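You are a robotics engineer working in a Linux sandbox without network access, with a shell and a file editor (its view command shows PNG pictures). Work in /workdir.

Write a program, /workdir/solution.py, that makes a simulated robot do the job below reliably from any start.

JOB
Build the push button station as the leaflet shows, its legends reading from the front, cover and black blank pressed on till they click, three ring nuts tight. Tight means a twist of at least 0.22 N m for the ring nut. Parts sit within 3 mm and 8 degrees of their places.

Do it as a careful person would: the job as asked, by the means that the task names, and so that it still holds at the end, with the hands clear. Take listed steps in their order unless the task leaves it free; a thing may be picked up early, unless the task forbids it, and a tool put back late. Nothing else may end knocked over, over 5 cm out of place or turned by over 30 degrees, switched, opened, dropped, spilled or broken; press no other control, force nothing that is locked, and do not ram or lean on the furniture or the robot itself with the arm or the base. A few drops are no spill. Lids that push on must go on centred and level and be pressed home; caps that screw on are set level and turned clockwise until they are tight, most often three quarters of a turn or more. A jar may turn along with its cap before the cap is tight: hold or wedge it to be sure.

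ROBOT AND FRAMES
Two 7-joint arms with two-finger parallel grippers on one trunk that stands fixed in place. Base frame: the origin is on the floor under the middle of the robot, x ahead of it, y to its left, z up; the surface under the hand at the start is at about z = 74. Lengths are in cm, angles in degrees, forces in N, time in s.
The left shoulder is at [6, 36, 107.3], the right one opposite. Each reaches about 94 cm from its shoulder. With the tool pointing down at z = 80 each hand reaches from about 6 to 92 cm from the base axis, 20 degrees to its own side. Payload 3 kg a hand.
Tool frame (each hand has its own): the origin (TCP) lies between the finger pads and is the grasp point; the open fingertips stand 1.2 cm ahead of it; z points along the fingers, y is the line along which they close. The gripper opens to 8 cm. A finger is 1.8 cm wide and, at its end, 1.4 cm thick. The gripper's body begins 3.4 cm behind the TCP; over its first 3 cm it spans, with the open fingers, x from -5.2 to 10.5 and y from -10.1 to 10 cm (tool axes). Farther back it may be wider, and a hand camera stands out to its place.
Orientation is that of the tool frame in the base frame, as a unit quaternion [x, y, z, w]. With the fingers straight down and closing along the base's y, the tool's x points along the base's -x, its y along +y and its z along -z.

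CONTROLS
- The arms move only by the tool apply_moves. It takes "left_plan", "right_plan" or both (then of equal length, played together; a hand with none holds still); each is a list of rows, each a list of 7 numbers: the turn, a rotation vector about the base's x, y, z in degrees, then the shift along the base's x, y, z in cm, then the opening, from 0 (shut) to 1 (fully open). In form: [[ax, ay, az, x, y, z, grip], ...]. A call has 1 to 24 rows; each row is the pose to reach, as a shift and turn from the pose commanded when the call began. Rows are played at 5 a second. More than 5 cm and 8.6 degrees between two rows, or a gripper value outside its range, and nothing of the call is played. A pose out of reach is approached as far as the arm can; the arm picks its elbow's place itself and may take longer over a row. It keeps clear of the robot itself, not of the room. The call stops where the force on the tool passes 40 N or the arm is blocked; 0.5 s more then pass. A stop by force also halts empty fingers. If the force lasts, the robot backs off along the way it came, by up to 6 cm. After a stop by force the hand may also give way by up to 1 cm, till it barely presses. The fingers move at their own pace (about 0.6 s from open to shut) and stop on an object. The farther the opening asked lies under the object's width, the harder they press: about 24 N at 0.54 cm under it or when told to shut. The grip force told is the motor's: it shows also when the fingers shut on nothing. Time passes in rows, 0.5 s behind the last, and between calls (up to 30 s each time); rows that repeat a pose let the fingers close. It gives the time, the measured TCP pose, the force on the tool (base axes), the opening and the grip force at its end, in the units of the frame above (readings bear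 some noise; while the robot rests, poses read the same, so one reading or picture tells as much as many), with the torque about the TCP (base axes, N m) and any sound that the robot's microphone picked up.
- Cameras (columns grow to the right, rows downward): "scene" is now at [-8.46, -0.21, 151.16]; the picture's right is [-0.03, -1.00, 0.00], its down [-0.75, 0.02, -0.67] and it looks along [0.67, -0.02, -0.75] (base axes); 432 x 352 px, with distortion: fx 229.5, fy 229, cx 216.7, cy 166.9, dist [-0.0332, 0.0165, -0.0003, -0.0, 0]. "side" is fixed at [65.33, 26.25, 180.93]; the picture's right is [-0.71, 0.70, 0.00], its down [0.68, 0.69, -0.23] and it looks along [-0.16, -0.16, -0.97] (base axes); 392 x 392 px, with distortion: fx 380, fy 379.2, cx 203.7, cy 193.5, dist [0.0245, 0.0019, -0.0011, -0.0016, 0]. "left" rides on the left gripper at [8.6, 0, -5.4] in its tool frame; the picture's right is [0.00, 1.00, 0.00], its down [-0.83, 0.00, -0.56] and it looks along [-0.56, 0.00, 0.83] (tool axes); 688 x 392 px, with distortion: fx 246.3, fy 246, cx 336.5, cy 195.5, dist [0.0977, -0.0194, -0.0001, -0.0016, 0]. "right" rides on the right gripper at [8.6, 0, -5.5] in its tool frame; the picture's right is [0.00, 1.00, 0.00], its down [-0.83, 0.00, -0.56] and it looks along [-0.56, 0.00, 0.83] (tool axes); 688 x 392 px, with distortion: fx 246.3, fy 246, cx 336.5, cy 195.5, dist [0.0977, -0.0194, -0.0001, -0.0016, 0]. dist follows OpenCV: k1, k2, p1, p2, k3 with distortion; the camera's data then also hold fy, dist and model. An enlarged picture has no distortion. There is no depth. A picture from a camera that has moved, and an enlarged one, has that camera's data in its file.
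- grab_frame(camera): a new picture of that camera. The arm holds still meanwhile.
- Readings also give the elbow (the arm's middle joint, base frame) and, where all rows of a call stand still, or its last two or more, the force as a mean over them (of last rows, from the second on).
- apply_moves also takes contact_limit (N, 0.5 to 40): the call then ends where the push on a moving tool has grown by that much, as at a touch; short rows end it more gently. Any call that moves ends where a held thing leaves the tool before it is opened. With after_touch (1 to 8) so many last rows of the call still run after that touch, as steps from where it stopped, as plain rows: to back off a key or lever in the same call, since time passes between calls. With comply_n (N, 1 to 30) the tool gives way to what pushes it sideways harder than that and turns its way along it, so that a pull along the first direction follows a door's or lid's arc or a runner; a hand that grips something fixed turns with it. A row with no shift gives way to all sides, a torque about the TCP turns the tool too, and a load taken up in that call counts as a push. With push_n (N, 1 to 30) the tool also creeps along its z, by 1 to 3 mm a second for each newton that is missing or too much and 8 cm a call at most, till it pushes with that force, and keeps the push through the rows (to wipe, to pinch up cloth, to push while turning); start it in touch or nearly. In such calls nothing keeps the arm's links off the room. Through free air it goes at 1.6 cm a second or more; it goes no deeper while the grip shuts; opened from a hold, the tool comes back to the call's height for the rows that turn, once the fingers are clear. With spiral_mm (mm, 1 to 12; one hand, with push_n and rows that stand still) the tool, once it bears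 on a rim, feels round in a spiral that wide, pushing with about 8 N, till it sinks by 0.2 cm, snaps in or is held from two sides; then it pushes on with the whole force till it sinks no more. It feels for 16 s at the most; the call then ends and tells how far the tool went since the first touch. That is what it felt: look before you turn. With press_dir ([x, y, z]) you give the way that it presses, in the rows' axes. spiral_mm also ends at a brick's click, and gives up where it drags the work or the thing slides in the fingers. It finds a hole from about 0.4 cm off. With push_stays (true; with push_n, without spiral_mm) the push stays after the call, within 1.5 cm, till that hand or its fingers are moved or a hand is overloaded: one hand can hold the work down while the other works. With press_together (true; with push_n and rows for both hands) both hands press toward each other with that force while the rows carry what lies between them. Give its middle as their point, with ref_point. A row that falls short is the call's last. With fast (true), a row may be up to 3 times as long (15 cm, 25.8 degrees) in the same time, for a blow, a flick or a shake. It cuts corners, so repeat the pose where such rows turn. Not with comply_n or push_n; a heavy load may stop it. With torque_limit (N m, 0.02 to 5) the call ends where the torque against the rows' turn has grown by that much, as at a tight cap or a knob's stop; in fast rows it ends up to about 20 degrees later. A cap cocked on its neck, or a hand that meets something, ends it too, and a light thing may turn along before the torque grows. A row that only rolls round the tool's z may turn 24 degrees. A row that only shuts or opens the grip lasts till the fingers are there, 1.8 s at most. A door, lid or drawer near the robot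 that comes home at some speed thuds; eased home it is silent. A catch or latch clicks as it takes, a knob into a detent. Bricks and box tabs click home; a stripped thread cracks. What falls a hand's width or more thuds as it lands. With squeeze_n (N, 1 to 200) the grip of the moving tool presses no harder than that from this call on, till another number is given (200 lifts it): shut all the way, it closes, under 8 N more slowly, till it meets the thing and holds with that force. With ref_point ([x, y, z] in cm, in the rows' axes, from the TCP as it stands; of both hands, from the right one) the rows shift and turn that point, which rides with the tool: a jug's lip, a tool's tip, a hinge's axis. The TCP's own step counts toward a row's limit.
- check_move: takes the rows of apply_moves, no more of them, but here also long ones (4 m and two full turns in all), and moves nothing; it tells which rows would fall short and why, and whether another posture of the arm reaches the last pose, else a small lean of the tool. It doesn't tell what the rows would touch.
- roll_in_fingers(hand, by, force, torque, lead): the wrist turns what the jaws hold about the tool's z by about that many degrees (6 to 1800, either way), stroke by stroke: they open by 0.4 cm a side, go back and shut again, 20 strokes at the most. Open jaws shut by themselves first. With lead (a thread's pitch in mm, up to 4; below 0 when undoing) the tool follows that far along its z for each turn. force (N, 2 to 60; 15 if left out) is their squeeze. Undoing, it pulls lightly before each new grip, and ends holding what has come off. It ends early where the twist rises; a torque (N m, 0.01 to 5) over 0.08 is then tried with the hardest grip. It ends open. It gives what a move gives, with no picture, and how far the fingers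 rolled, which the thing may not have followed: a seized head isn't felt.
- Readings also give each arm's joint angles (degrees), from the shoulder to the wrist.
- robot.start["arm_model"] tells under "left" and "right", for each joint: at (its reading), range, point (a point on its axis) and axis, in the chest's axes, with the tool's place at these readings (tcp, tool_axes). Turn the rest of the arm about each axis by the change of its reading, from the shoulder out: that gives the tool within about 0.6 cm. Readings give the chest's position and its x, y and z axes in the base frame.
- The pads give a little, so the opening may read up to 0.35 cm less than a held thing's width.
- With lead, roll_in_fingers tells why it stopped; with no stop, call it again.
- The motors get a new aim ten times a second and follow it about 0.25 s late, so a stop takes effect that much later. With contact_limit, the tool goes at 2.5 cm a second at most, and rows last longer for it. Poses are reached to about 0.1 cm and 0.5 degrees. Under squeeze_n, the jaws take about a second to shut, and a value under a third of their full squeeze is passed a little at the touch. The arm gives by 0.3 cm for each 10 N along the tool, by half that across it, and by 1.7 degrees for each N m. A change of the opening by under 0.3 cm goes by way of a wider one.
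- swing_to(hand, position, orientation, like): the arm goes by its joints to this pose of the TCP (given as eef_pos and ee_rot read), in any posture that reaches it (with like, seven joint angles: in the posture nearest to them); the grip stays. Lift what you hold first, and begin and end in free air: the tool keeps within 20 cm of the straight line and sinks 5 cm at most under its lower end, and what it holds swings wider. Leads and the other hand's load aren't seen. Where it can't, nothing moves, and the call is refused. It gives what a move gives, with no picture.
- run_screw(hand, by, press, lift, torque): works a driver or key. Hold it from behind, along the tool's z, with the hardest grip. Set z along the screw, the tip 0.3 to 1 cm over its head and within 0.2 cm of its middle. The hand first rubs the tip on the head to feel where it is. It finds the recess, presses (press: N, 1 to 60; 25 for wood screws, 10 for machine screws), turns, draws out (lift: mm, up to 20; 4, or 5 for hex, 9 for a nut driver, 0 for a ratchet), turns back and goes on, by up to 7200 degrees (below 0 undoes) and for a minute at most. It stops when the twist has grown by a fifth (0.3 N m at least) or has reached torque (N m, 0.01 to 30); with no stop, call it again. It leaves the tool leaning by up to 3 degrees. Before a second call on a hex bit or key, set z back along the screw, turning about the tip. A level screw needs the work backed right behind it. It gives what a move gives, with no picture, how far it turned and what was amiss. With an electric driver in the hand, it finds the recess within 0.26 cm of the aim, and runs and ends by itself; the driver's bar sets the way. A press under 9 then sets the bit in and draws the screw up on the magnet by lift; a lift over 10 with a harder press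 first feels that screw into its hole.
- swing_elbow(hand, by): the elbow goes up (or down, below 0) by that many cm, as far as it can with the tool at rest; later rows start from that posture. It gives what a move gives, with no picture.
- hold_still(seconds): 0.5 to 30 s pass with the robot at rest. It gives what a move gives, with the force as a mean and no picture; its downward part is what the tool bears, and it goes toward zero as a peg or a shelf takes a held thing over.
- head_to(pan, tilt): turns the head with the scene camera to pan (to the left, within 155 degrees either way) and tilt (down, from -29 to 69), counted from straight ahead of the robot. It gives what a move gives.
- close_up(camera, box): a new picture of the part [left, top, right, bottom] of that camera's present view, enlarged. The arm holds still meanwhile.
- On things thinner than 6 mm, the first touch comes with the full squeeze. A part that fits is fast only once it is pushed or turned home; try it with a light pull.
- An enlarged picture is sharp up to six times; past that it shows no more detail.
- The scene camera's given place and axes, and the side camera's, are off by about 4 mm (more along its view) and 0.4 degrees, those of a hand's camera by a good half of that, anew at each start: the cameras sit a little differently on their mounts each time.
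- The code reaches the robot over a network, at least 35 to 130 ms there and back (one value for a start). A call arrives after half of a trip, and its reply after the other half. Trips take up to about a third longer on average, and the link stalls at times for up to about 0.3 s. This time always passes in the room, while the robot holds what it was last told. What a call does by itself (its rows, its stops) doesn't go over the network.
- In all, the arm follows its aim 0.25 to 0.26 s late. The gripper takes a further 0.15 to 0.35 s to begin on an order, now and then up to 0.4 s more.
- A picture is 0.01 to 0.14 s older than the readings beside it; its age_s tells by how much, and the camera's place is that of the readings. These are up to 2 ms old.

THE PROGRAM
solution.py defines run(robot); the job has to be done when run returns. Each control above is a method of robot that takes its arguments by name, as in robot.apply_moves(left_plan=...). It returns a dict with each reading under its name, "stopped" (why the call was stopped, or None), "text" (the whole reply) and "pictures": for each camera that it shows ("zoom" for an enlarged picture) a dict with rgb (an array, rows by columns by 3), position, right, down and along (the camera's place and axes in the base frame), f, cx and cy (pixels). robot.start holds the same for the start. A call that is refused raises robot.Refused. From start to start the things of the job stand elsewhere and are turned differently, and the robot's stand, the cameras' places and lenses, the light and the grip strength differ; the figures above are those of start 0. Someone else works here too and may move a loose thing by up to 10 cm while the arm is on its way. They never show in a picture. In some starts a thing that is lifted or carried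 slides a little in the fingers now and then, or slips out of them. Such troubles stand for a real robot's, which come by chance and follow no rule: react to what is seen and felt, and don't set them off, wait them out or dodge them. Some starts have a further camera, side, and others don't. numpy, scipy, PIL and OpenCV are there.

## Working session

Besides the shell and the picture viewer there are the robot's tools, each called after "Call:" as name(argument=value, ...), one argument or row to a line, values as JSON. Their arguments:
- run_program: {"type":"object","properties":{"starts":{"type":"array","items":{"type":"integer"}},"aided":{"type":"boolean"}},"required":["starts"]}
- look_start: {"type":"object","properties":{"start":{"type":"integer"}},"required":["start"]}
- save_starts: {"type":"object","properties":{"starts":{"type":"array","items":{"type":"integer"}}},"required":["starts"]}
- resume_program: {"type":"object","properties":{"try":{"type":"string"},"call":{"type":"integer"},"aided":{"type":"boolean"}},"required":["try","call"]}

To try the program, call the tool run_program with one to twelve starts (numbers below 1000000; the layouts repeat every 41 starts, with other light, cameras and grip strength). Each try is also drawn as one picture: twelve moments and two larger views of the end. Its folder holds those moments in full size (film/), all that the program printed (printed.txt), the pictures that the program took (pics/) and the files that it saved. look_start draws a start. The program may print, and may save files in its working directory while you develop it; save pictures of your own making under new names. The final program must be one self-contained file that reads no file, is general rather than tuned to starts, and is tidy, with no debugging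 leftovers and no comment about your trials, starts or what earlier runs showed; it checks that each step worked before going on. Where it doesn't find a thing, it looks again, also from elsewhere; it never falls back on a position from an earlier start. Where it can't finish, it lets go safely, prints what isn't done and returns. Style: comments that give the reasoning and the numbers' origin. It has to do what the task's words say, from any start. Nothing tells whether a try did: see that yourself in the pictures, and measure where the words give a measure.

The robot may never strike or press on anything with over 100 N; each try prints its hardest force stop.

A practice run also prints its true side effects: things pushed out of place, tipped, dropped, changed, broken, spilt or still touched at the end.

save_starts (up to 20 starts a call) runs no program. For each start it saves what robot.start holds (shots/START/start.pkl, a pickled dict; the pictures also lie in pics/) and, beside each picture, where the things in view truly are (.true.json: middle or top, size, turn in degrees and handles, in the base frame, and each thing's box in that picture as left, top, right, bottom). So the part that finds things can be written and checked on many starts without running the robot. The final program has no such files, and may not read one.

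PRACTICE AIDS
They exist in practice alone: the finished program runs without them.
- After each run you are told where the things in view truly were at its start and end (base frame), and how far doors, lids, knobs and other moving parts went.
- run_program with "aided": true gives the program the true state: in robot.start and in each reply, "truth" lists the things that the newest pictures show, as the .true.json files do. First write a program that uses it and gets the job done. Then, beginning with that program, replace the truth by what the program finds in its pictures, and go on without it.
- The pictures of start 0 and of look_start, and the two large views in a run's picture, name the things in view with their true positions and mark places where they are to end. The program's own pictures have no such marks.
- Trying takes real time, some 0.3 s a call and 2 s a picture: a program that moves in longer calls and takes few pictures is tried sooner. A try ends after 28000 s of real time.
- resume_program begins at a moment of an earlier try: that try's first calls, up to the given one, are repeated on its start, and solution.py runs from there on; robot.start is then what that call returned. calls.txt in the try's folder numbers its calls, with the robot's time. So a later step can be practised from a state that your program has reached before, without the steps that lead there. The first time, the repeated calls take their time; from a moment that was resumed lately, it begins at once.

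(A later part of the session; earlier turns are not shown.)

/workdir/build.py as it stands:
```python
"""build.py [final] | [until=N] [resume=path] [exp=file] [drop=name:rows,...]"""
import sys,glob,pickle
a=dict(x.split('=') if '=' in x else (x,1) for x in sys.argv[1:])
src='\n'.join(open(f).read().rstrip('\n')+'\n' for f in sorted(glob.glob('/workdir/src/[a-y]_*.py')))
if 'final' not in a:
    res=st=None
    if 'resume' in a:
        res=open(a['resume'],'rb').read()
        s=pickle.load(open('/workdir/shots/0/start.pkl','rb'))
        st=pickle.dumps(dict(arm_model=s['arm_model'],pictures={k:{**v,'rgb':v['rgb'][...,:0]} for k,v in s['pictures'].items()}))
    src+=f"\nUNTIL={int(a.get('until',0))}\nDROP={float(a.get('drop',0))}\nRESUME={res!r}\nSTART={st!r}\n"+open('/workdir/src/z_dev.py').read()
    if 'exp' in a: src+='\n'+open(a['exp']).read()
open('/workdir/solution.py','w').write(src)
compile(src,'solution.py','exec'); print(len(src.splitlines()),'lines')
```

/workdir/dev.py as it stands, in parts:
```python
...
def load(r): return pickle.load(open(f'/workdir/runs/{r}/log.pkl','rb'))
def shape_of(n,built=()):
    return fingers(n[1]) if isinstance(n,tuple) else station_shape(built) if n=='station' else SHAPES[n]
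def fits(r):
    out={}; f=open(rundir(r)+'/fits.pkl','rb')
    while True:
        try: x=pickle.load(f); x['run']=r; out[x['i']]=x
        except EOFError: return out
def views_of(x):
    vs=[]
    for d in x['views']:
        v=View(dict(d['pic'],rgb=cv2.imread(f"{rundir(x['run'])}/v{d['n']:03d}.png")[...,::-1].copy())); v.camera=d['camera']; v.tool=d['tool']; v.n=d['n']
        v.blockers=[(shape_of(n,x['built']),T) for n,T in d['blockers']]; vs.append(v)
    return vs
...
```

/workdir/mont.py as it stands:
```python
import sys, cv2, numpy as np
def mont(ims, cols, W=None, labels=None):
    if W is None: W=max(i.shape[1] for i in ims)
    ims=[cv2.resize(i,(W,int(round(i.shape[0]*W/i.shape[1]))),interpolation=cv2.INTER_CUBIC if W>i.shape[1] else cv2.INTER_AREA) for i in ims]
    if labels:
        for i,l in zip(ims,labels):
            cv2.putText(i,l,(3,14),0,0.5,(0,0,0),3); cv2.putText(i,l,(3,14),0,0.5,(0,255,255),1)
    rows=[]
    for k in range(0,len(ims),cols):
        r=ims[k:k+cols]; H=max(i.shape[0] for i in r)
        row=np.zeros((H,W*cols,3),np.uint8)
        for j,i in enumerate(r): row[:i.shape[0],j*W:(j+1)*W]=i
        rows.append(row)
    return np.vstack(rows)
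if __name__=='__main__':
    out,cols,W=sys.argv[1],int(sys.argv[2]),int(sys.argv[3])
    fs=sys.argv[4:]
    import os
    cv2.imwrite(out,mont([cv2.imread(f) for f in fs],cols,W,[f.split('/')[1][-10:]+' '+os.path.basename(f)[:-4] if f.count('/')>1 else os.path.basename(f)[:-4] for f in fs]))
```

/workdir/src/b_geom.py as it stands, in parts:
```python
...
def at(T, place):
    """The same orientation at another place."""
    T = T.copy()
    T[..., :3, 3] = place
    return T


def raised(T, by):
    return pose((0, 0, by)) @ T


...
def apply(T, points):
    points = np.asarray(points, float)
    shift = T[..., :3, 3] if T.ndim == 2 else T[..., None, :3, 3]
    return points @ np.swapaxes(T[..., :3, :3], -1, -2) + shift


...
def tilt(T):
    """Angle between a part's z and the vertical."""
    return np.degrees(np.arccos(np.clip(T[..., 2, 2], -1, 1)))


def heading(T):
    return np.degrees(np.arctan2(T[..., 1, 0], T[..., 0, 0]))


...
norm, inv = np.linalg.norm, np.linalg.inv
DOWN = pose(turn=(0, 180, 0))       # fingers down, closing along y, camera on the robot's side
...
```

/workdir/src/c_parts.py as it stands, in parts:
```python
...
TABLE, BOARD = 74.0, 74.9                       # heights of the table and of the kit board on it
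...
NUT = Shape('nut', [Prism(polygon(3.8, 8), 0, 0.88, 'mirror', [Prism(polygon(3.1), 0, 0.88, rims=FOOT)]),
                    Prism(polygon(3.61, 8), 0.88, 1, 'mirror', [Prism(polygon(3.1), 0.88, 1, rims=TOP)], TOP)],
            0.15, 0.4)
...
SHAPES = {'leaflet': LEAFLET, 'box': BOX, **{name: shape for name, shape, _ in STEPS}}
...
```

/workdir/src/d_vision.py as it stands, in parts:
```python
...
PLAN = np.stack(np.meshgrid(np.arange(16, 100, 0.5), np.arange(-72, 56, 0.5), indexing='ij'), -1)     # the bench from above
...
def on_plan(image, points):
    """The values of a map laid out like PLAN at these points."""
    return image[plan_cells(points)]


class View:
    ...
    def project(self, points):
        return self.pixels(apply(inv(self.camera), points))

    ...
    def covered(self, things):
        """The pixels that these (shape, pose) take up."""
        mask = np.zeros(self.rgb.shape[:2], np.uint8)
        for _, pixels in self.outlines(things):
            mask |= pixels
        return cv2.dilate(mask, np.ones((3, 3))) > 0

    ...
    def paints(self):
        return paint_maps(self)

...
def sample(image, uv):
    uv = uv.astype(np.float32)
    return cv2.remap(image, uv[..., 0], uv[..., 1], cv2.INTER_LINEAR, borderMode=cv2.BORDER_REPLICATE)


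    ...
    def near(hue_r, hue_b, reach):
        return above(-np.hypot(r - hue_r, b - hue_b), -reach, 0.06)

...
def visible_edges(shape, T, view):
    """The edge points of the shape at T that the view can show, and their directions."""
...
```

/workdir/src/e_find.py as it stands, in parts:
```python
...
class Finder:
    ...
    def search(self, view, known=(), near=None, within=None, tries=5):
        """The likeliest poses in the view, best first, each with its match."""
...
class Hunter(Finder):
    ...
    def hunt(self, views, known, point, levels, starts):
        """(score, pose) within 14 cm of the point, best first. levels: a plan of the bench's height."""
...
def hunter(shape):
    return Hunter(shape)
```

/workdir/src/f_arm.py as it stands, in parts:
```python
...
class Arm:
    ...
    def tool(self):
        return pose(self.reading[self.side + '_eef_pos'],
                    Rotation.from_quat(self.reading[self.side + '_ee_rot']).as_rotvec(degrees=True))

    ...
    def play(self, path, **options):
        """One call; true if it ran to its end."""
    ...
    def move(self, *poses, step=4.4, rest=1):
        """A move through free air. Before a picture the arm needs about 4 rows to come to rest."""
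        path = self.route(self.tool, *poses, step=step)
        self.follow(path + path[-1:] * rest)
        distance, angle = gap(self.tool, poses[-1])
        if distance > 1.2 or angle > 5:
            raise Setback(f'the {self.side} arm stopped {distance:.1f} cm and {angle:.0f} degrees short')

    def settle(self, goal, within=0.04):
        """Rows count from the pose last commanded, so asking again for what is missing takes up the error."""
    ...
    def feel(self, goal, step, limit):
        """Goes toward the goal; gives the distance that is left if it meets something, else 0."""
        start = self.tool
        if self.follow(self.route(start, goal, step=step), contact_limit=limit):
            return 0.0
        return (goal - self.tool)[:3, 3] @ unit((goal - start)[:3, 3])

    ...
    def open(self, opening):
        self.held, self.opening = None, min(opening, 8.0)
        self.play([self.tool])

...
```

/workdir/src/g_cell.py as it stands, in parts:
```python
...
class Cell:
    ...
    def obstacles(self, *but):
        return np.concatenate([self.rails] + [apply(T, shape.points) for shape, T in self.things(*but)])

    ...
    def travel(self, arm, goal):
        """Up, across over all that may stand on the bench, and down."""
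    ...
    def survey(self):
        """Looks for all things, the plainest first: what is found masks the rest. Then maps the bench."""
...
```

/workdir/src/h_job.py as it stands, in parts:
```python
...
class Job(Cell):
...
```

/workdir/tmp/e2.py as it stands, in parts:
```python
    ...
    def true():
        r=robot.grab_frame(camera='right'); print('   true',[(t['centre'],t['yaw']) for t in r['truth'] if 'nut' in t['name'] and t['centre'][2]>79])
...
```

```bash
cd /workdir && ls tmp | head -50; cat > tmp/tips.py <<'E'
def _run(robot):
    job = Job(robot); job.survey()
    spots = PLAN[job.vacant]; near = spatial.cKDTree(np.r_[job.obstacles(), job.clutter][:, :2])
    d = np.minimum(near.query(spots)[0], ndimage.distance_transform_edt(job.vacant)[job.vacant] / 2 + 2)
    p = spots[d.argmax()]; print(p, d.max())
    arm = job.arms[int(p[1] < 0)]
    T = at(DOWN, (*p, BOARD + 2.0))
    job.travel(arm, T)
    for w in (8, 7, 6, 5.5, 5, 4.5, 4, 3, 2, 0.5, 0):
        arm.open(w); arm.play([arm.tool] * 3)
        arm.settle(T, 0.03)
        arm.feel(raised(T, -1.2), 0.05, 2)
        arm.play([arm.tool] * 4)
        r = arm.reading
        print(w, arm.width, 'reach', round(arm.tool[2, 3] - BOARD, 3), r[arm.side + '_wrist_force'], round(float(tilt(arm.tool @ DOWN)), 2))
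        arm.move(T)
    print([k for k in r if k not in ('text',)]); print(r['text'][-900:])
E
python3 build.py exp=tmp/tips.py
cat > tmp/tall.py <<'E'
import json,glob,numpy as np
for s in range(20):
    ts={}
    for f in glob.glob(f'/workdir/shots/{s}/**/*.true.json',recursive=True):
        j=json.load(open(f)); j=j if isinstance(j,list) else j.get('things',j)
        for t in j: ts[t['name']]=t
    box=[t for n,t in ts.items() if 'station box' in n][0]
    c=np.array(box['centre']); a=np.radians(box.get('yaw',0))
    out=[]
    for n,t in ts.items():
        if 'centre' in t and 'size' in t and t['centre'][2]+t['size'][2]/2>83:
            out.append((n[:14],np.round(t['centre']).tolist(),np.round(t['size']).tolist()))
    print(s,c.round().tolist(),box.get('yaw'),out)
E
./py tmp/tall.py | cut -c1-330
```

```text
b13.pkl
b13f.pkl
b13p.pkl
c.py
col.py
d1.py
d2.py
e1.py
e2.py
ed1.py
ed2.py
h1.py
lay.py
m.png
m1.png
m2.png
mem.py
mem2.py
mon.txt
p.py
t.py
t1.py
t2.py
t3.py
t4.py
t5.py
t6.py
t7.py
t8.py
t9.py
v.py
2048 lines
0 [53.0, -2.0, 77.0] -90.0 [('leaflet', [92.0, 1.0, 87.0], [42.0, 19.0, 26.0])]
1 [48.0, -2.0, 77.0] -90.0 []
2 [48.0, -7.0, 77.0] -90.0 [('leaflet', [85.0, -11.0, 87.0], [42.0, 19.0, 26.0])]
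3 [53.0, -2.0, 77.0] -90.0 []
4 [53.0, 3.0, 77.0] -90.0 [('leaflet', [88.0, 3.0, 87.0], [42.0, 19.0, 26.0])]
5 [53.0, 3.0, 77.0] -90.0 []
6 [43.0, -12.0, 77.0] -90.0 [('leaflet', [82.0, -14.0, 87.0], [42.0, 19.0, 26.0])]
7 [48.0, -17.0, 77.0] -90.0 [('leaflet', [78.0, -6.0, 87.0], [42.0, 19.0, 26.0])]
8 [53.0, -7.0, 77.0] -90.0 []
9 [43.0, -17.0, 77.0] -90.0 [('leaflet', [74.0, -31.0, 87.0], [42.0, 19.0, 26.0])]
10 [53.0, -7.0, 77.0] -90.0 [('leaflet', [86.0, -8.0, 87.0], [42.0, 19.0, 26.0])]
11 [48.0, -7.0, 77.0] -90.0 [('leaflet', [77.0, 3.0, 87.0], [42.0, 19.0, 26.0])]
12 [43.0, 3.0, 77.0] -90.0 [('leaflet', [76.0, 13.0, 87.0], [42.0, 19.0, 26.0])]
13 [53.0, 3.0, 77.0] -90.0 [('leaflet', [83.0, -2.0, 87.0], [42.0, 19.0, 26.0])]
14 [48.0, -7.0, 77.0] -90.0 [('leaflet', [87.0, -20.0, 87.0], [42.0, 19.0, 26.0])]
15 [43.0, -2.0, 77.0] -90.0 [('leaflet', [83.0, 9.0, 87.0], [42.0, 19.0, 26.0])]
16 [43.0, -17.0, 77.0] -90.0 [('leaflet', [76.0, -18.0, 87.0], [42.0, 19.0, 26.0])]
17 [43.0, -2.0, 77.0] -90.0 [('leaflet', [78.0, 2.0, 87.0], [42.0, 19.0, 26.0])]
18 [58.0, -17.0, 77.0] -90.0 []
19 [43.0, -7.0, 77.0] -90.0 [('leaflet', [81.0, -17.0, 87.0], [42.0, 19.0, 26.0])]
```

Call:
run_program(
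  starts=[0],
  aided=true,
)

```text
start 0: the program ran to its end; ended at 155 s after 96 calls; force stops 0; side effects: none; picture: runs/029_start0/film.png
truly, at the start (base frame, cm): white button operator middle [72.9, 17.4, 77.8], turned -37.0 degrees; white legend plate middle [44.0, -28.0, 75.9], turned -90.0 degrees; green button operator middle [59.9, 38.2, 75.9], turned 148.0 degrees; green legend plate middle [44.0, -35.0, 75.9], turned -90.0 degrees; red button operator middle [72.6, 1.2, 77.4], turned 103.0 degrees; red legend plate middle [44.0, -21.0, 75.9], turned -90.0 degrees; station cover middle [64.8, -3.0, 76.5], turned -90.0 degrees; ring nut middle [55.0, -22.5, 75.4], turned -90.0 degrees; ring nut middle [60.4, -25.2, 75.4], turned -172.0 degrees; ring nut middle [53.7, -28.5, 75.4], turned -166.0 degrees; black hole blank middle [63.1, 17.6, 75.7], turned 47.0 degrees; station box middle [53.0, -2.0, 76.8], turned -90.0 degrees; green kit board middle [54.0, -3.0, 75.0], turned -90.0 degrees; leaflet middle [92.4, 0.6, 87.3], turned -107.0 degrees; blue work shirt middle [66.7, -52.7, 78.4]
truly, at the end (base frame, cm): white button operator middle [73.0, 17.4, 77.8], turned -37.0 degrees; white legend plate middle [44.0, -28.0, 75.9], turned -90.0 degrees; green button operator middle [59.9, 38.2, 75.9], turned 148.0 degrees; green legend plate middle [44.0, -35.0, 75.9], turned -90.0 degrees; red button operator middle [72.6, 1.2, 77.4], turned 103.0 degrees; red legend plate middle [44.0, -21.0, 75.9], turned -90.0 degrees; station cover middle [64.8, -3.0, 76.5], turned -90.0 degrees; ring nut middle [55.0, -22.5, 75.4], turned -90.0 degrees; ring nut middle [60.4, -25.2, 75.4], turned -172.0 degrees; ring nut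 middle [53.7, -28.5, 75.4], turned -166.0 degrees; black hole blank middle [63.1, 17.6, 75.7], turned 47.0 degrees; station box middle [53.0, -2.0, 76.8], turned -90.0 degrees; green kit board middle [54.0, -3.0, 75.0], turned -90.0 degrees
[48.  22.5] 10.5
8 8.03 reach 1.24 [-0.4, -0.5, 0.5] 0.0
7 7.04 reach 1.22 [0.1, -0.1, -0.2] 0.0
6 6.01 reach 1.22 [0.7, -0.3, -1.2] 0.0
5.5 5.5 reach 1.24 [-0.2, -0.5, -0.1] 0.0
5 5.0 reach 1.22 [-0.2, -0.3, 0.6] 0.0
4.5 4.5 reach 1.23 [0.9, 0.3, 0.1] 0.0
4 4.03 reach 1.22 [-0.3, -0.3, 0.2] 0.0
3 3.0 reach 1.24 [0.1, -1.4, 0.9] 0.0
2 1.97 reach 1.23 [1.4, 0.2, 0.2] 0.0
0.5 0.38 reach 1.22 [-0.3, 0.3, 0.7] 0.0
0 0.0 reach 1.22 [0.7, 0.7, 1.2] 0.0
['stopped', 't', 'left_eef_pos', 'left_ee_rot', 'left_wrist_force', 'left_mean force', 'left_ft_torque', 'left_gripper_width', 'left_finger_force', 'left_joint angles', 'left_elbow', 'right_eef_pos', 'right_ee_rot', 'right_wrist_force', 'right_mean force', 'right_ft_torque', 'right_gripper_width', 'right_finger_force', 'right_joint angles', 'right_elbow', "left joints allow a turn about the tool's z of", 'chest position', 'chest axes', 'head pan, tilt', 'truth', 'pictures']
t: 154.2
left_eef_pos: [47.99, 22.57, 76.12]
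left_ee_rot: [0.0, 1.0, 0.0, 0.0]
left_wrist_force: [0.7, 0.7, 1.2]
left_mean force: [0.07, 0.17, 0.99]
left_ft_torque: [0.0, 0.01, 0.01]
left_gripper_width: 0.0
left_finger_force: 19.2
left_joint angles: [13.7, 23.4, 2.8, 146.0, -6.0, 10.7, 22.3]
left_elbow: [25.24, 30.77, 133.19]
right_eef_pos: [28.95, -62.95, 105.29]
right_ee_rot: [0.0, 1.0, 0.0, 0.0]
right_wrist_force: [0.4, 0.8, -0.5]
right_mean force: [0.06, -0.15, 0.08]
right_ft_torque: [-0.01, -0.01, -0.02]
right_gripper_width: 7.98
right_finger_force: 0.1
right_joint angles: [-21.0, -37.8, -27.0, 153.4, -18.3, 62.5, -34.3]
right_elbow: [-8.02, -34.45, 136.86]
left joints allow a turn about the tool's z of: [270.0, -150.0]
chest position: [0.01, -0.0, 107.29]
chest axes: [[1.0, 0.0, 0.0], [0.0, 1.0, 0.0], [0.0, 0.0, 1.0]]
head pan, tilt: [-3.0, 52.1]
t 155.1 wall 115
```

```bash
cd /workdir && grep -n "SETBACK" runs/028_start18/log.txt | cut -c1-150; n=$(grep -n "finger met" runs/028_start18/log.txt | head -1 | cut -d: -f1); sed -n "$((n-22)),$((n+1))p" runs/028_start18/log.txt | sed 's/  */ /g; s/, /,/g' | cut -c1-220
```

```text
57:[43 74s] SETBACK Setback a finger met something on the way to the white operator
137:[93 159s] SETBACK Setback the green operator slipped out of the fingers
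248:[181 279s] SETBACK Setback a finger met something on the way to the green operator
279:[201 340s] SETBACK Setback a finger met something on the way to the green operator
309:[221 404s] SETBACK Setback a finger met something on the way to the green operator
497:[353 679s] SETBACK Setback the cover slipped out of the fingers
763:[529 1014s] SETBACK Setback the white nut slipped out of the fingers
946:[656 1504s] SETBACK Setback the blank slipped out of the fingers
[28 55s] travel.move r 12 [ 56.5 -14.77 88. ] y-60.0 l0.2 F [-0.2,1.7,0.4] Tz 0.03 w 8.01 J [18,17,5,128,-2,36,84] 
[29 55s] picture v10 tool differs [ 0.03 0. -0.01] 0.09
[31 59s] travel.move r 16 [ 61. -17.1 87.65] y-0.0 l29.9 F [-0.1,-0.3,-0.1] Tz 0.01 w 8.01 J [4,37,14,93,0,79,18] 
[32 59s] picture v11 tool differs [0.05 0.01 0.02] 0.13
[34 63s] travel.move r 18 [ 57.26 -19.56 88.05] y75.0 l0.3 F [0.1,-0.4,-0.3] Tz 0.01 w 8.01 J [-7,17,25,130,-12,35,-49] 
[35 63s] picture v12 tool differs [ 0.03 -0.05 -0. ] 0.12
[35 63s] calib [9,10,11,12] [ 0.18 -0.03 -0.14 -0.11 -0.03 0.07 -0.37 0.09 0.14] q0.75
[35 63s] FIT white operator (wall 65)
[35 63s] LOCATE white operator (wall 65)
[37 68s] travel.move r 14 [36.27 1.96 88.63] y-0.2 l0.2 F [0.0,-1.0,0.1] Tz 0.03 w 8.01 J [24,9,26,140,-7,32,57] 
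[38 68s] sight#16 white operator v13 [0.28,0.23] [36.76 2.24 75.42] h5.3 t58.7 err [-0.44 0. -0.21] true y13.0 t0
[38 68s] fit#17 see_neighbours red operator v[13] q0.76 d[-0.28 0.12 -0.03] r[-0.08 1.32 0.34] -> [50.23 2.35 74.8 ] h147.0 t0.8 err [ 0.29 0.05 -0.1 ] true y57.0 t0
[38 68s] CHOOSE white operator right (wall 69)
[39 68s] plan right pick [41.35 2.18 78.22] y1.6 l28.8 w 2.98 place ('[57.6 -8.19 80.95] y0.2 l30.0',0) FINAL
[39 68s] GRIP white operator (wall 70)
[40 71s] travel.move r 10 [44.63 1.99 84.04] y1.5 l28.7 F [0.7,0.5,0.2] Tz 0.02 w 4.2 J [15,32,26,112,7,60,33] 
[41 71s] picture v14 tool differs [ 0.03 0.01 -0. ] 0.09
[41 71s] fit#18 grip white operator v[14] q0.28 d[ 0.35 -0.07 -0.55] r[-0.32 1.88 0.18] -> [37.05 2.15 74.96] h5.2 t60.6 err [-0.09 -0.06 -0.77] true y13.0 t0
[41 71s] fit#19 best_fit white operator v[13,14] q0.28 d[ 0.06 -0.09 -0.11] r[-1.23 -0.01 2.86] -> [36.82 1.97 75.31] h6.1 t58.7 err [-0.38 -0.09 -0.32] true y13.0 t0
[41 71s] fit#20 wide white operator v[13,14] q0.28 d[0.55 0.09 0.58] r[-1.06 -1.98 2.73] -> [37.37 2.15 75.91] h6.0 t56.7 err [0.11 0.09 0.37] true y13.0 t0
[42 72s] grip.move r 2 [43.06 2.12 81.18] y4.1 l28.6 F [0.0,0.1,-0.6] Tz -0.03 w 4.2 
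[43 74s] grip.feel r 9 {'contact_limit': 4} [42.62 2.18 80.25] y4.1 l28.5 F [0.1,0.3,0.9] Tz -0.03 w 4.2 STOP row 4 (right hand): contact 
[43 74s] SETBACK Setback a finger met something on the way to the white operator
[43 74s] FREE_HANDS (wall 90)
```

```bash
cd /workdir && sed -n "215,249p;268,279p" runs/028_start18/log.txt | sed 's/  */ /g; s/, /,/g' | cut -c1-200
```

```text
[158 221s] carry.move r 24 [59.19 13.3 79.07] y9.9 l0.8 F [0.0,-0.2,-1.8] Tz 0.0 w 5.59 
[159 223s] carry.move r 7 [58.59 10.4 78.41] y-0.2 l0.5 F [0.0,0.5,-0.9] Tz 0.0 w 5.59 
[160 226s] put_down.feel r 14 {'contact_limit': 3} [58.66 10.52 76.63] y-0.7 l0.3 F [-1.0,-0.3,-1.5] Tz -0.02 w 5.59 STOP row 9 (right hand): contact 
[161 227s] let_go.open r 1 [58.67 10.53 76.65] y-0.7 l0.3 F [0.7,-0.2,0.3] Tz -0.02 w 6.88 
[162 228s] put_down.let_go r 5 [58.61 10.51 80.21] y-0.6 l0.3 F [0.7,0.3,-0.5] Tz 0.01 w 6.88 
[163 230s] let_go.move r 4 [58.57 10.47 83.06] y-0.7 l0.3 F [0.3,0.1,0.8] Tz 0.03 w 6.88 
[163 230s] LOCATE green operator (wall 379)
[165 233s] travel.move r 12 [ 61.87 -14.25 88.86] y-0.0 l0.2 F [0.2,0.2,0.1] Tz -0.04 w 6.88 J [40,24,-19,116,11,42,14] 
[166 233s] picture v28 tool differs [ 0.03 -0.01 0. ] 0.08
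[166 233s] HUNT green operator right (wall 382)
[166 233s] sight#50 green operator v28 [0.51,0.51] [ 61.76 -14.55 76.71] h34.3 t88.4 err [-0.05 -0.01 0.01] true y4.0 t88
[168 238s] travel.move r 18 [ 66.63 -19.67 93.26] y105.0 l0.1 F [-1.3,-0.3,-0.4] Tz -0.02 w 6.88 J [17,23,-2,109,1,48,-91] 
[169 238s] picture v29 tool differs [ 0.01 -0.02 -0.01] 0.14
[171 243s] travel.move r 24 [62.51 -9.42 93.24] y-59.9 l0.3 F [0.3,-0.1,0.0] Tz -0.02 w 6.88 J [50,25,-27,109,14,50,76] 
[172 244s] travel.move r 2 [62.47 -9.44 93.24] y-59.9 l0.5 F [0.5,0.1,-0.1] Tz 0.03 w 6.88 J [50,24,-27,110,14,48,76] 
[173 244s] picture v30 tool differs [ 0.01 0.02 -0.01] 0.12
[173 244s] fit#51 see_station station v[28] q0.77 d[-0.1 -0.09 -0.01] r[0. 0. 0.02] -> [ 58. -18.02 74.89] h0.2 t0.0 err [-0.01 -0.02 -0.01] true y-90.0 t0
[173 244s] fit#52 see_station station v[29] q0.76 d[0.05 0.02 0.01] r[-0. 0. 0.07] -> [ 58.05 -18. 74.91] h0.2 t0.0 err [0.05 0. 0.01] true y-90.0 t0
[173 244s] fit#53 see_station station v[30] q0.76 d[-0.01 0.05 -0.01] r[-0. 0. -0.18] -> [ 58.04 -17.95 74.89] h0.1 t0.0 err [ 0.04 0.05 -0.01] true y-90.0 t0
[173 244s] hunt#54 green operator v[28,29,30] [0.61,0.61,0.6,0.6,0.6,0.58,0.58,0.58,0.58] [ 61.8 -14.55 76.65] h-85.5 t87.6 err [-0.02 0.02 -0.01] true y4.0 t88
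[173 244s] CHOOSE green operator right (wall 402)
[174 264s] travel.move r 24 [ 28.93 -63.15 105.18] y-0.1 l0.5 F [0.9,-0.5,0.3] Tz 0.02 w 6.88 J [2,-49,-47,152,-36,71,-19] 
[175 266s] swing right [-36.5,-34.6,-12.7,153.9,-8.0,60.2,-43.1] None
[176 266s] plan left pick [ 66.49 -14.18 76.84] y-175.7 l27.4 w 2.98 place ('[46.92 -9.65 76.79] y-30.0 l25.0',90) STOPOVER
[176 266s] GRIP green operator (wall 412)
[177 272s] travel.move l 24 [68.78 9.22 89.6 ] y-140.5 l21.8 F [0.5,0.5,0.4] Tz -0.04 w 4.19 J [43,31,-20,112,-4,20,-110] 
[178 275s] travel.move l 11 [ 63.61 -14.47 82.51] y-175.8 l27.5 F [-0.3,-1.2,0.1] Tz -0.03 w 4.19 J [58,52,-18,86,-17,28,-113] 
[179 275s] picture v31 tool differs [0.02 0.03 0. ] 0.22
[179 275s] fit#55 grip green operator v[31] q0.50 d[-0.02 -0. 0.07] r[ 0.2 -0.86 -0.31] -> [ 61.78 -14.53 76.67] h-85.8 t86.8 err [-0.03 0.01 0.06] true y4.0 t88
[179 275s] fit#56 best_fit green operator v[28,29,30,31] q0.63 d[-0.02 -0. 0.02] r[-0.24 0.43 -0.02] -> [ 61.77 -14.55 76.69] h-85.6 t88.1 err [-0.04 0.02 0.01] true y4.0 t88
[179 275s] fit#57 wide green operator v[28,29,30,31] q0.63 d[-0.02 -0. 0.01] r[-0.24 0.46 -0.03] -> [ 61.77 -14.54 76.69] h-85.6 t88.1 err [-0.04 0.02 0. ] true y4.0 t88
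[180 276s] grip.move l 2 [ 64.88 -14.1 79.84] y-175.6 l26.9 F [-0.2,0.8,-0.2] Tz -0.01 w 4.19 
[181 279s] grip.feel l 9 {'contact_limit': 4} [ 66.26 -14.39 77.33] y-175.6 l27.0 F [-0.1,0.9,1.1] Tz 0.01 w 4.19 STOP row 9 (left hand): contact 
[181 279s] SETBACK Setback a finger met something on the way to the green operator
[181 279s] FREE_HANDS (wall 420)
[195 328s] travel.move r 24 [ 29.05 -62.78 105.34] y-0.1 l0.2 F [-0.3,-0.1,0.4] Tz 0.01 w 6.88 J [-26,-37,-22,154,-15,62,-37] 
[196 328s] plan left pick [ 66.51 -14.18 76.83] y-175.6 l27.4 w 2.98 place ('[46.92 -9.65 76.79] y-30.0 l25.0',90) STOPOVER
[196 328s] GRIP green operator (wall 460)
[197 333s] travel.move l 24 [68.64 9.36 89.5 ] y-140.6 l22.0 F [0.6,0.6,0.0] Tz -0.01 w 4.19 J [42,31,-19,112,-6,20,-108] 
[198 336s] travel.move l 11 [ 63.39 -14.59 82.53] y-175.6 l27.0 F [0.3,0.9,0.2] Tz 0.03 w 4.19 J [57,52,-17,86,-17,28,-113] 
[199 336s] picture v35 tool differs [0.01 0.06 0. ] 0.23
[199 336s] fit#63 grip green operator v[35] q0.51 d[-0.1 0.02 0.04] r[-0.68 -0.63 0.43] -> [ 61.72 -14.56 76.64] h-85.1 t87.1 err [-0.09 0.03 0.02] true y4.0 t88
[199 336s] fit#64 best_fit green operator v[32,33,34,35] q0.60 d[-0.02 0.01 0.04] r[ 0.21 -0.08 -0.15] -> [ 61.79 -14.53 76.67] h-85.7 t87.5 err [-0.02 0.02 0.02] true y4.0 t88
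[199 336s] fit#65 wide green operator v[32,33,34,35] q0.60 d[-0.02 0.01 0.04] r[ 0.18 -0.09 -0.13] -> [ 61.79 -14.53 76.67] h-85.6 t87.5 err [-0.02 0.02 0.02] true y4.0 t88
[200 337s] grip.move l 2 [ 65. -14.15 79.88] y-175.5 l27.5 F [0.6,-0.6,0.3] Tz 0.02 w 4.19 
[201 340s] grip.feel l 9 {'contact_limit': 4} [ 66.38 -14.24 77.4 ] y-175.5 l27.5 F [-0.2,-1.4,-0.1] Tz 0.03 w 4.19 STOP row 9 (left hand): contact 
[201 340s] SETBACK Setback a finger met something on the way to the green operator
```

```bash
cd /workdir && ./py - <<'E'
import cv2,numpy as np
a=[cv2.imread(f'/workdir/runs/028_start18/v{n:03d}.png') for n in (28,29,30,31)]
a=[cv2.resize(x,(688,392)) for x in a]
cv2.imwrite('/workdir/tmp/m.png',np.vstack([np.hstack(a[:2]),np.hstack(a[2:])]))
E
```

```text
(no output)
```

View /workdir/tmp/m.png

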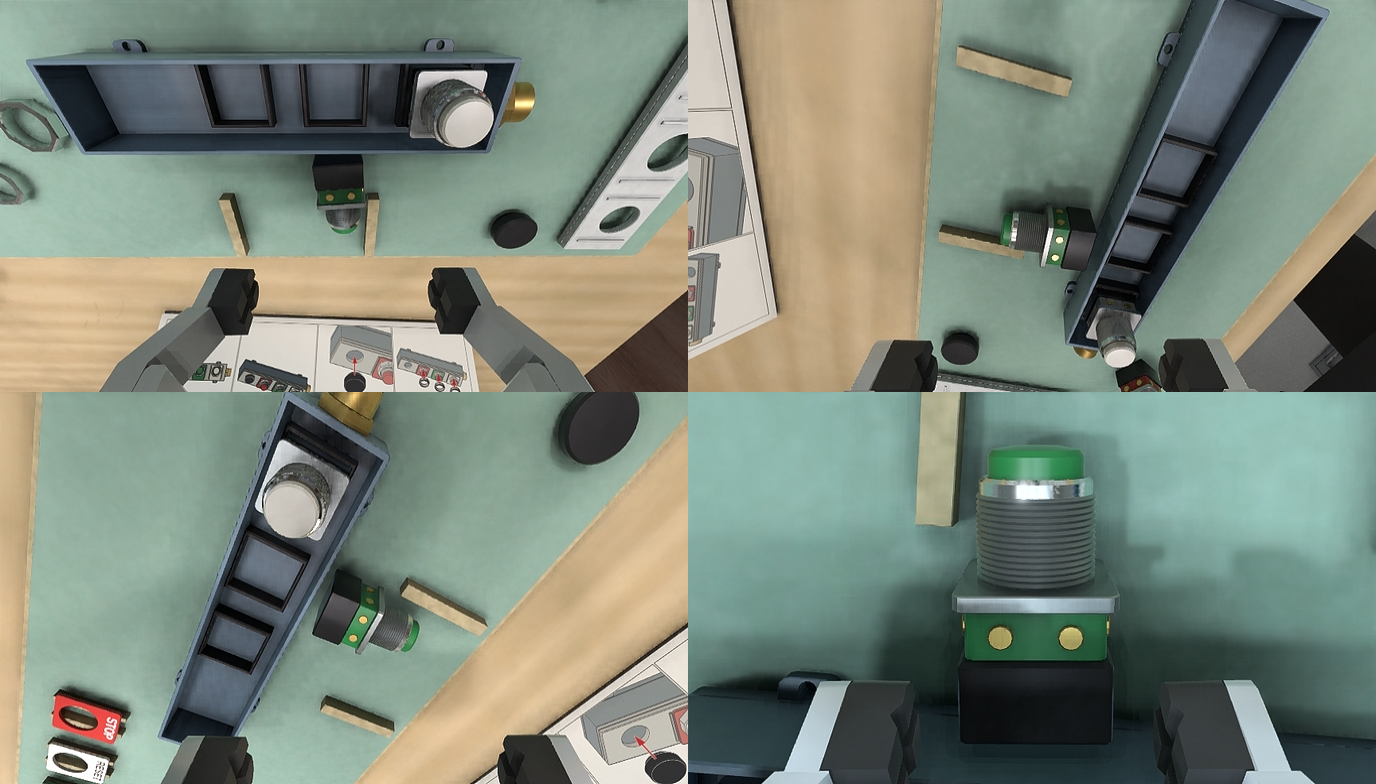

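```bash
cd /workdir && cat dev.py | head -40; cat > tmp/t.py <<'E'
from dev import *
import pickle,glob
F=[f for f in fits('028_start18') if f['i']==54][0]
vs=views_of('028_start18',F)
st=pickle.load(open(sorted(glob.glob('/workdir/runs/028_start18/state*.pkl'))[0],'rb'))
for v in vs:
    wood = v.paints['wood'] * ~v.covered(v.blockers+[(SHAPES['green operator'],F['R'])])
    spots = np.mgrid[-8:8:0.2, -8:8:0.2, 0:1].reshape(3, -1).T + (*F['R'][:2, 3], BOARD)
    found = on_plan(st['board'], spots); n0=found.sum()
    for height in (0.15, 0.75):
        found &= sample(wood, v.project(spots + (0, 0, height))[None])[0] > 0.5
    print(n0,found.sum(), spots[found].min(0) if found.any() else '', spots[found].max(0) if found.any() else '')
cv2.imwrite('/workdir/tmp/m.png',np.vstack([cv2.resize((v.paints['wood']*255).astype(np.uint8),(688,392)) for v in vs[:2]]))
E
./py tmp/t.py
```

```text
import sys,pickle,cv2,numpy as np,time,glob
sys.path.insert(0,'/workdir')
from mont import mont
src='\n'.join(open(f).read() for f in sorted(glob.glob('/workdir/src/[a-y]_*.py')))
exec(compile(src,'sol','exec'),globals())
np.set_printoptions(precision=3,suppress=True,linewidth=170)
def draw(view,items,scale=1):
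    im=cv2.resize(view.rgb[...,::-1].copy(),None,fx=scale,fy=scale,interpolation=cv2.INTER_CUBIC)
    for sh,T in items:
        for u in (view.project(apply(T,visible_edges(sh,T,view)[:,:3]))+.5)*scale-.5:
            cv2.circle(im,(int(round(u[0]*16)),int(round(u[1]*16))),12,(255,0,255),-1,cv2.LINE_AA,4)
    return im
def rundir(r): return r if r.startswith('/') else sorted(glob.glob(f'/workdir/runs/{r}*'))[0] if not __import__('os').path.isdir(f'/workdir/runs/{r}') else f'/workdir/runs/{r}'
def load(r): return pickle.load(open(f'/workdir/runs/{r}/log.pkl','rb'))
def shape_of(n,built=()):
    return fingers(n[1]) if isinstance(n,tuple) else station_shape(built) if n=='station' else SHAPES[n]
def fits(r):
    out={}; f=open(rundir(r)+'/fits.pkl','rb')
    while True:
        try: x=pickle.load(f); x['run']=r; out[x['i']]=x
        except EOFError: return out
def views_of(x):
    vs=[]
    for d in x['views']:
        v=View(dict(d['pic'],rgb=cv2.imread(f"{rundir(x['run'])}/v{d['n']:03d}.png")[...,::-1].copy())); v.camera=d['camera']; v.tool=d['tool']; v.n=d['n']
        v.blockers=[(shape_of(n,x['built']),T) for n,T in d['blockers']]; vs.append(v)
    return vs
def survey_of(L):
    wide=dict(L[0][1]); wide.pop('dist',None)
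    return View(stitched(wide,[l[1] for l in L if l[0]=='tile']))
PAL=dict(board=(90,130,90),wood=(90,130,160),red=(0,0,255),green=(0,255,0),gold=(0,220,255),blue=(255,80,0),black=(0,0,0),white=(255,255,255),metal=(255,0,255))
def classes(v):
    m=np.stack([v.paints[k]*(.9 if k=='metal' else 1) for k in PAL]+[np.full(v.rgb.shape[:2],.4)])
    return np.array(list(PAL.values())+[(255,255,0)],np.uint8)[m.argmax(0)]Traceback (most recent call last):
  File "/workdir/tmp/t.py", line 3, in <module>
    F=[f for f in fits('028_start18') if f['i']==54][0]
                                         ~^^^^^
TypeError: 'int' object is not subscriptable
```

```bash
cd /workdir && sed -i "s/^F=.*/F=fits('028_start18')[54]/; s/views_of('028_start18',F)/views_of(F)/" tmp/t.py && ./py tmp/t.py
```

```text
6400 54 [ 67.198 -11.746  74.9  ] [ 69.598 -10.946  74.9  ]
6400 32 [ 66.598 -11.146  74.9  ] [ 69.598 -10.746  74.9  ]
6400 71 [ 66.798 -11.946  74.9  ] [ 69.598 -11.146  74.9  ]
```

```bash
cd /workdir && cat > tmp/t.py <<'E'
import re,glob,collections,numpy as np
S=collections.defaultdict(list);H=collections.defaultdict(list)
for f in glob.glob('/workdir/runs/02[68]*/log.txt'):
    started=False
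    for l in open(f):
        if 'CALIBRATE' in l: started=True
        m=re.search(r'(sight|hunt)#(\d+) ([a-z ]+?) v\[?[\d, ]+\]? \[([\d., ]+)\].*err \[([^\]]+)\] true y(\S+) t(\S+)',l)
        if m and started:
            e=np.linalg.norm([float(x) for x in m[5].split()]); sc=float(m[4].split(',')[0])
            (S if m[1]=='sight' else H)[m[3].split()[-1]].append((sc,e,f.split('/')[-2],m[2]))
for n,D in (('sight',S),('hunt',H)):
  for k,v in D.items():
    good=np.array([a[0] for a in v if a[1]<0.45]); bad=sorted([a[0] for a in v if a[1]>=0.45])
    print(n,k,len(good),np.percentile(good,[0,5,25,50]).round(2) if len(good) else '', 'bad',bad[-14:])
print([(a[0],round(a[1],1),a[2],a[3]) for a in H['nut'] if a[1]>0.45 and a[0]>0.22])
E
./py tmp/t.py
```

```text
sight box 40 [0.42 0.46 0.51 0.55] bad [0.52, 0.53]
sight operator 89 [0.13 0.31 0.54 0.57] bad [0.01, 0.02, 0.06, 0.28]
sight cover 26 [0.68 0.72 0.75 0.78] bad []
sight plate 72 [0.45 0.52 0.6  0.66] bad [0.0, 0.0, 0.0, 0.0, 0.06, 0.2, 0.28, 0.43, 0.45]
sight nut 67 [0.15 0.18 0.4  0.45] bad [0.16, 0.17, 0.17, 0.18, 0.19, 0.2, 0.2, 0.21, 0.25, 0.27, 0.28, 0.3, 0.39, 0.46]
sight blank 20 [0.57 0.58 0.63 0.65] bad [0.09, 0.09, 0.09, 0.1, 0.1, 0.1]
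hunt plate 18 [0.52 0.62 0.67 0.72] bad [0.17, 0.2]
hunt operator 29 [0.44 0.52 0.59 0.61] bad []
hunt blank 6 [0.59 0.6  0.65 0.68] bad [0.13]
hunt nut 15 [0.42 0.45 0.56 0.58] bad [0.36, 0.36, 0.37, 0.38, 0.41, 0.42, 0.43, 0.43, 0.44, 0.44, 0.46, 0.47, 0.48, 0.49]
hunt cover 4 [0.74 0.76 0.82 0.86] bad []
[(0.43, np.float64(25.1), '026_start4', '126'), (0.36, np.float64(13.5), '026_start4', '137'), (0.35, np.float64(11.3), '026_start4', '147'), (0.36, np.float64(11.3), '026_start4', '153'), (0.41, np.float64(13.6), '026_start11', '159'), (0.32, np.float64(22.2), '026_start11', '164'), (0.31, np.float64(22.0), '026_start11', '169'), (0.42, np.float64(23.5), '026_start11', '175'), (0.49, np.float64(21.9), '026_start11', '180'), (0.37, np.float64(23.9), '026_start11', '185'), (0.43, np.float64(24.9), '026_start11', '191'), (0.47, np.float64(24.2), '026_start11', '196'), (0.44, np.float64(24.2), '026_start11', '201'), (0.44, np.float64(23.9), '026_start11', '206'), (0.46, np.float64(22.6), '026_start11', '211'), (0.48, np.float64(23.7), '026_start11', '216'), (0.38, np.float64(18.0), '026_start11', '221')]
```

```bash
cd /workdir && cat > tmp/t.py <<'E'
from dev import *
import re
rows=[]
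def crop(v,sh,T,sz=200):
    c=v.project([apply(T,sh.middle)])[0]; r=v.f*3.6/norm(v.camera[:3,3]-T[:3,3])
    M=np.array([[sz/2/r,0,sz/2-c[0]*sz/2/r],[0,sz/2/r,sz/2-c[1]*sz/2/r]])
    im=cv2.warpAffine(v.rgb[...,::-1].copy(),M,(sz,sz),flags=cv2.INTER_CUBIC)
    for u in v.project(apply(T,visible_edges(sh,T,v)[::3,:3])):
        p=M@(*u,1); cv2.circle(im,(int(p[0]),int(p[1])),1,(255,0,255),-1)
    return im
items=[]
for r,ids in (('026_start11',(159,180,196,216)),('026_start4',(126,137))):
    F=fits(r)
    for i in ids:
        vs=views_of(F[i]); items.append(np.hstack([crop(v,NUT,F[i]['R']) for v in vs]+[np.zeros((200,200,3),np.uint8)]*(3-len(vs))))
        print(r,i,F[i]['R'][:3,3],tilt(F[i]['R']))
cv2.imwrite('/workdir/tmp/m.png',np.vstack([np.hstack(items[k:k+2]) for k in range(0,6,2)]))
E
./py tmp/t.py
```

```text
026_start11 159 [59.355 -0.734 74.654] 131.98199129104455
026_start11 180 [68.937  3.272 74.19 ] 109.17507963793483
026_start11 196 [70.36  -0.47  81.445] 59.14629980050772
026_start11 216 [70.164  4.    75.43 ] 65.67132820391406
026_start4 126 [75.58  20.707 75.149] 85.76543207934893
026_start4 137 [43.501 20.552 75.592] 6.539058574209515
```

View /workdir/tmp/m.png

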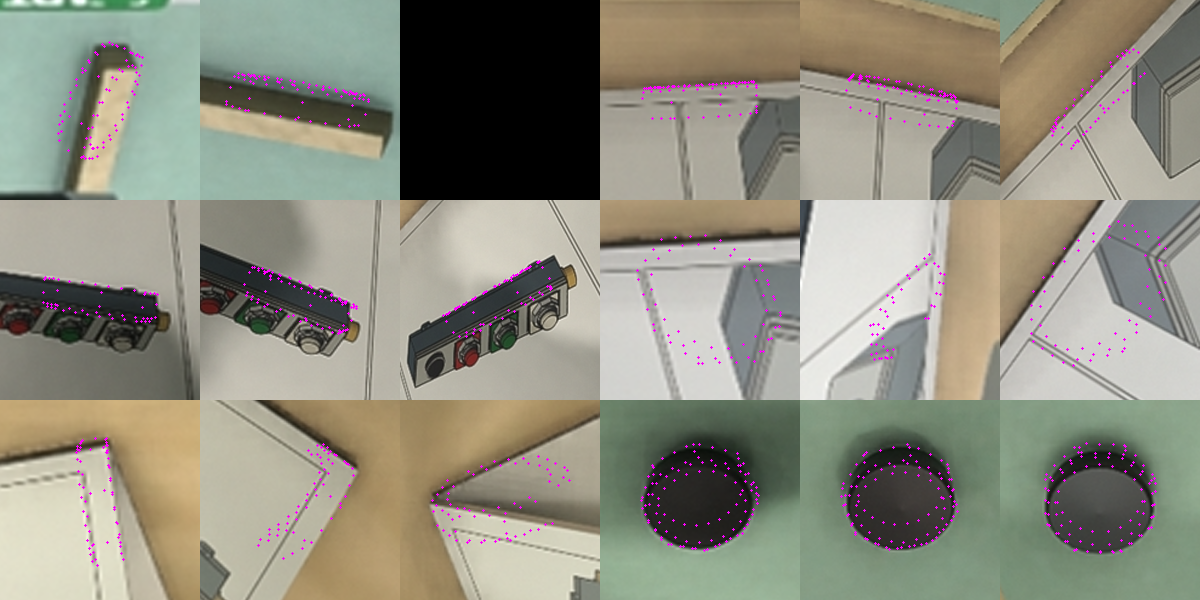

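```bash
cd /workdir && cat > tmp/t.py <<'E'
from dev import *
for r,ids in (('026_start11',(159,180,196,216)),('026_start4',(126,137))):
    F=fits(r)
    for i in ids:
        x=F[i]; vs=views_of(x)
        for v in vs: v.hand=v.blockers[:1]
        known=[(shape_of(n,x['built']),T) for n,T in x['known']]
        f=hunter(NUT).hunt(vs,known,x['point'],x['levels'].astype(float),x['starts'])
        L=[T for n,T in x['known'] if n=='leaflet']
        print(r,i,[round(float(s),2) for s,_ in f][:4],f[0][1][:3,3],round(tilt(f[0][1])), 'leaflet', (L[0][:3,3],round(heading(L[0]))) if L else None)
E
./py tmp/t.py; grep -h "sight.* leaflet" runs/02[68]*/log.txt | cut -c1-110
```

```text
026_start11 159 [0.38, 0.22, 0.21, 0.21] [ 47.524 -11.327  80.067] 1 leaflet (array([75.451,  2.737, 87.235]), 3)
026_start11 180 [0.34, 0.3, 0.29, 0.28] [71.219 -0.891 81.212] 34 leaflet (array([75.451,  2.737, 87.235]), 3)
026_start11 196 [0.35, 0.23, 0.08, 0.06] [71.164 -0.49  81.715] 35 leaflet (array([75.451,  2.737, 87.235]), 3)
026_start11 216 [0.48, 0.34, 0.31, 0.27] [70.185  3.955 75.356] 63 leaflet (array([75.451,  2.737, 87.235]), 3)
026_start4 126 [0.33, 0.33, 0.33, 0.01] [63.196 20.145 75.596] 5 leaflet (array([86.545,  2.386, 87.233]), 16)
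026_start4 137 [0.36, 0.33, 0.33, 0.18] [43.49  20.553 75.595] 6 leaflet (array([86.545,  2.386, 87.233]), 16)
[8 11s]   sight#1 leaflet v4 [0.67, 0.67, 0.67, 0.22, 0.18] [90.09  1.22 87.23] h-17.0 t62.6 
[8 11s]   sight#1 leaflet v4 [0.56, 0.15, 0.14] [83.93  4.65 88.13] h-13.4 t62.4 
[8 12s]   sight#1 leaflet v4 [0.72, 0.46, 0.25, 0.03] [84.13 -7.99 87.23] h-0.2 t62.8 
[8 10s]   sight#1 leaflet v4 [0.62] [75.56  3.07 87.23] h2.6 t62.5 
[8 11s]   sight#1 leaflet v4 [0.72, 0.72, 0.2, 0.19] [73.9  13.27 87.23] h-4.9 t62.9 
[8 11s]   sight#1 leaflet v4 [0.7, 0.7, 0.7, 0.42, 0.26, 0.15] [ 82.06 -11.5   87.23] h5.5 t62.2 
[8 11s]   sight#1 leaflet v4 [0.65, 0.63, 0.19] [88.12 -7.89 88.13] h3.5 t62.1 
[8 10s]   sight#1 leaflet v4 [0.75, 0.75, 0.17] [86.94  2.44 87.23] h15.7 t62.2 
[8 11s]   sight#1 leaflet v4 [0.62, 0.59, 0.34, 0.18, 0.04] [88.7   5.08 88.13] h-1.7 t62.8 
[8 11s]   sight#1 leaflet v4 [0.65] [77.77 -5.95 87.24] h-3.1 t61.5 
[8 10s]   sight#1 leaflet v4 [0.7, 0.05] [88.13 -1.83 88.13] h12.1 t62.6 
[8 10s]   sight#1 leaflet v4 [0.49] [ 74.79 -31.6   87.23] h-2.8 t62.7 
[8 10s]   sight#1 leaflet v4 [0.59, 0.59, 0.14] [75.52  3.   87.24] h2.6 t62.7 
[8 11s]   sight#1 leaflet v4 [0.68, 0.49, 0.05] [80.45 -1.66 87.23] h-2.3 t62.2 
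[8 11s]   sight#1 leaflet v4 [0.66, 0.61, 0.61, 0.35, 0.14, 0.03] [ 85.99 -20.43  87.23] h17.9 t61.3 
[8 11s]   sight#1 leaflet v4 [0.79] [82.41  8.57 87.23] h8.2 t62.8 
[8 10s]   sight#1 leaflet v4 [0.68, 0.68] [ 73.15 -17.95  87.23] h2.0 t64.0 
[8 11s]   sight#1 leaflet v4 [0.55, 0.06] [76.39  1.55 87.24] h-10.1 t62.4 
[8 11s]   sight#1 leaflet v4 [0.65, 0.2] [ 92.79 -18.95  88.13] h-4.8 t62.7 
[8 11s]   sight#1 leaflet v4 [0.64, 0.64, 0.64, 0.14, 0.03] [ 79.42 -16.78  87.23] h-8.4 t63.1 
[8 11s]   sight#1 leaflet v4 [0.68, 0.68, 0.05] [ 80.42 -13.08  87.23] h-12.0 t62.9 
[8 10s]   sight#1 leaflet v4 [0.71, 0.68, 0.05] [89.56 -1.59 87.24] h11.8 t62.6 
```

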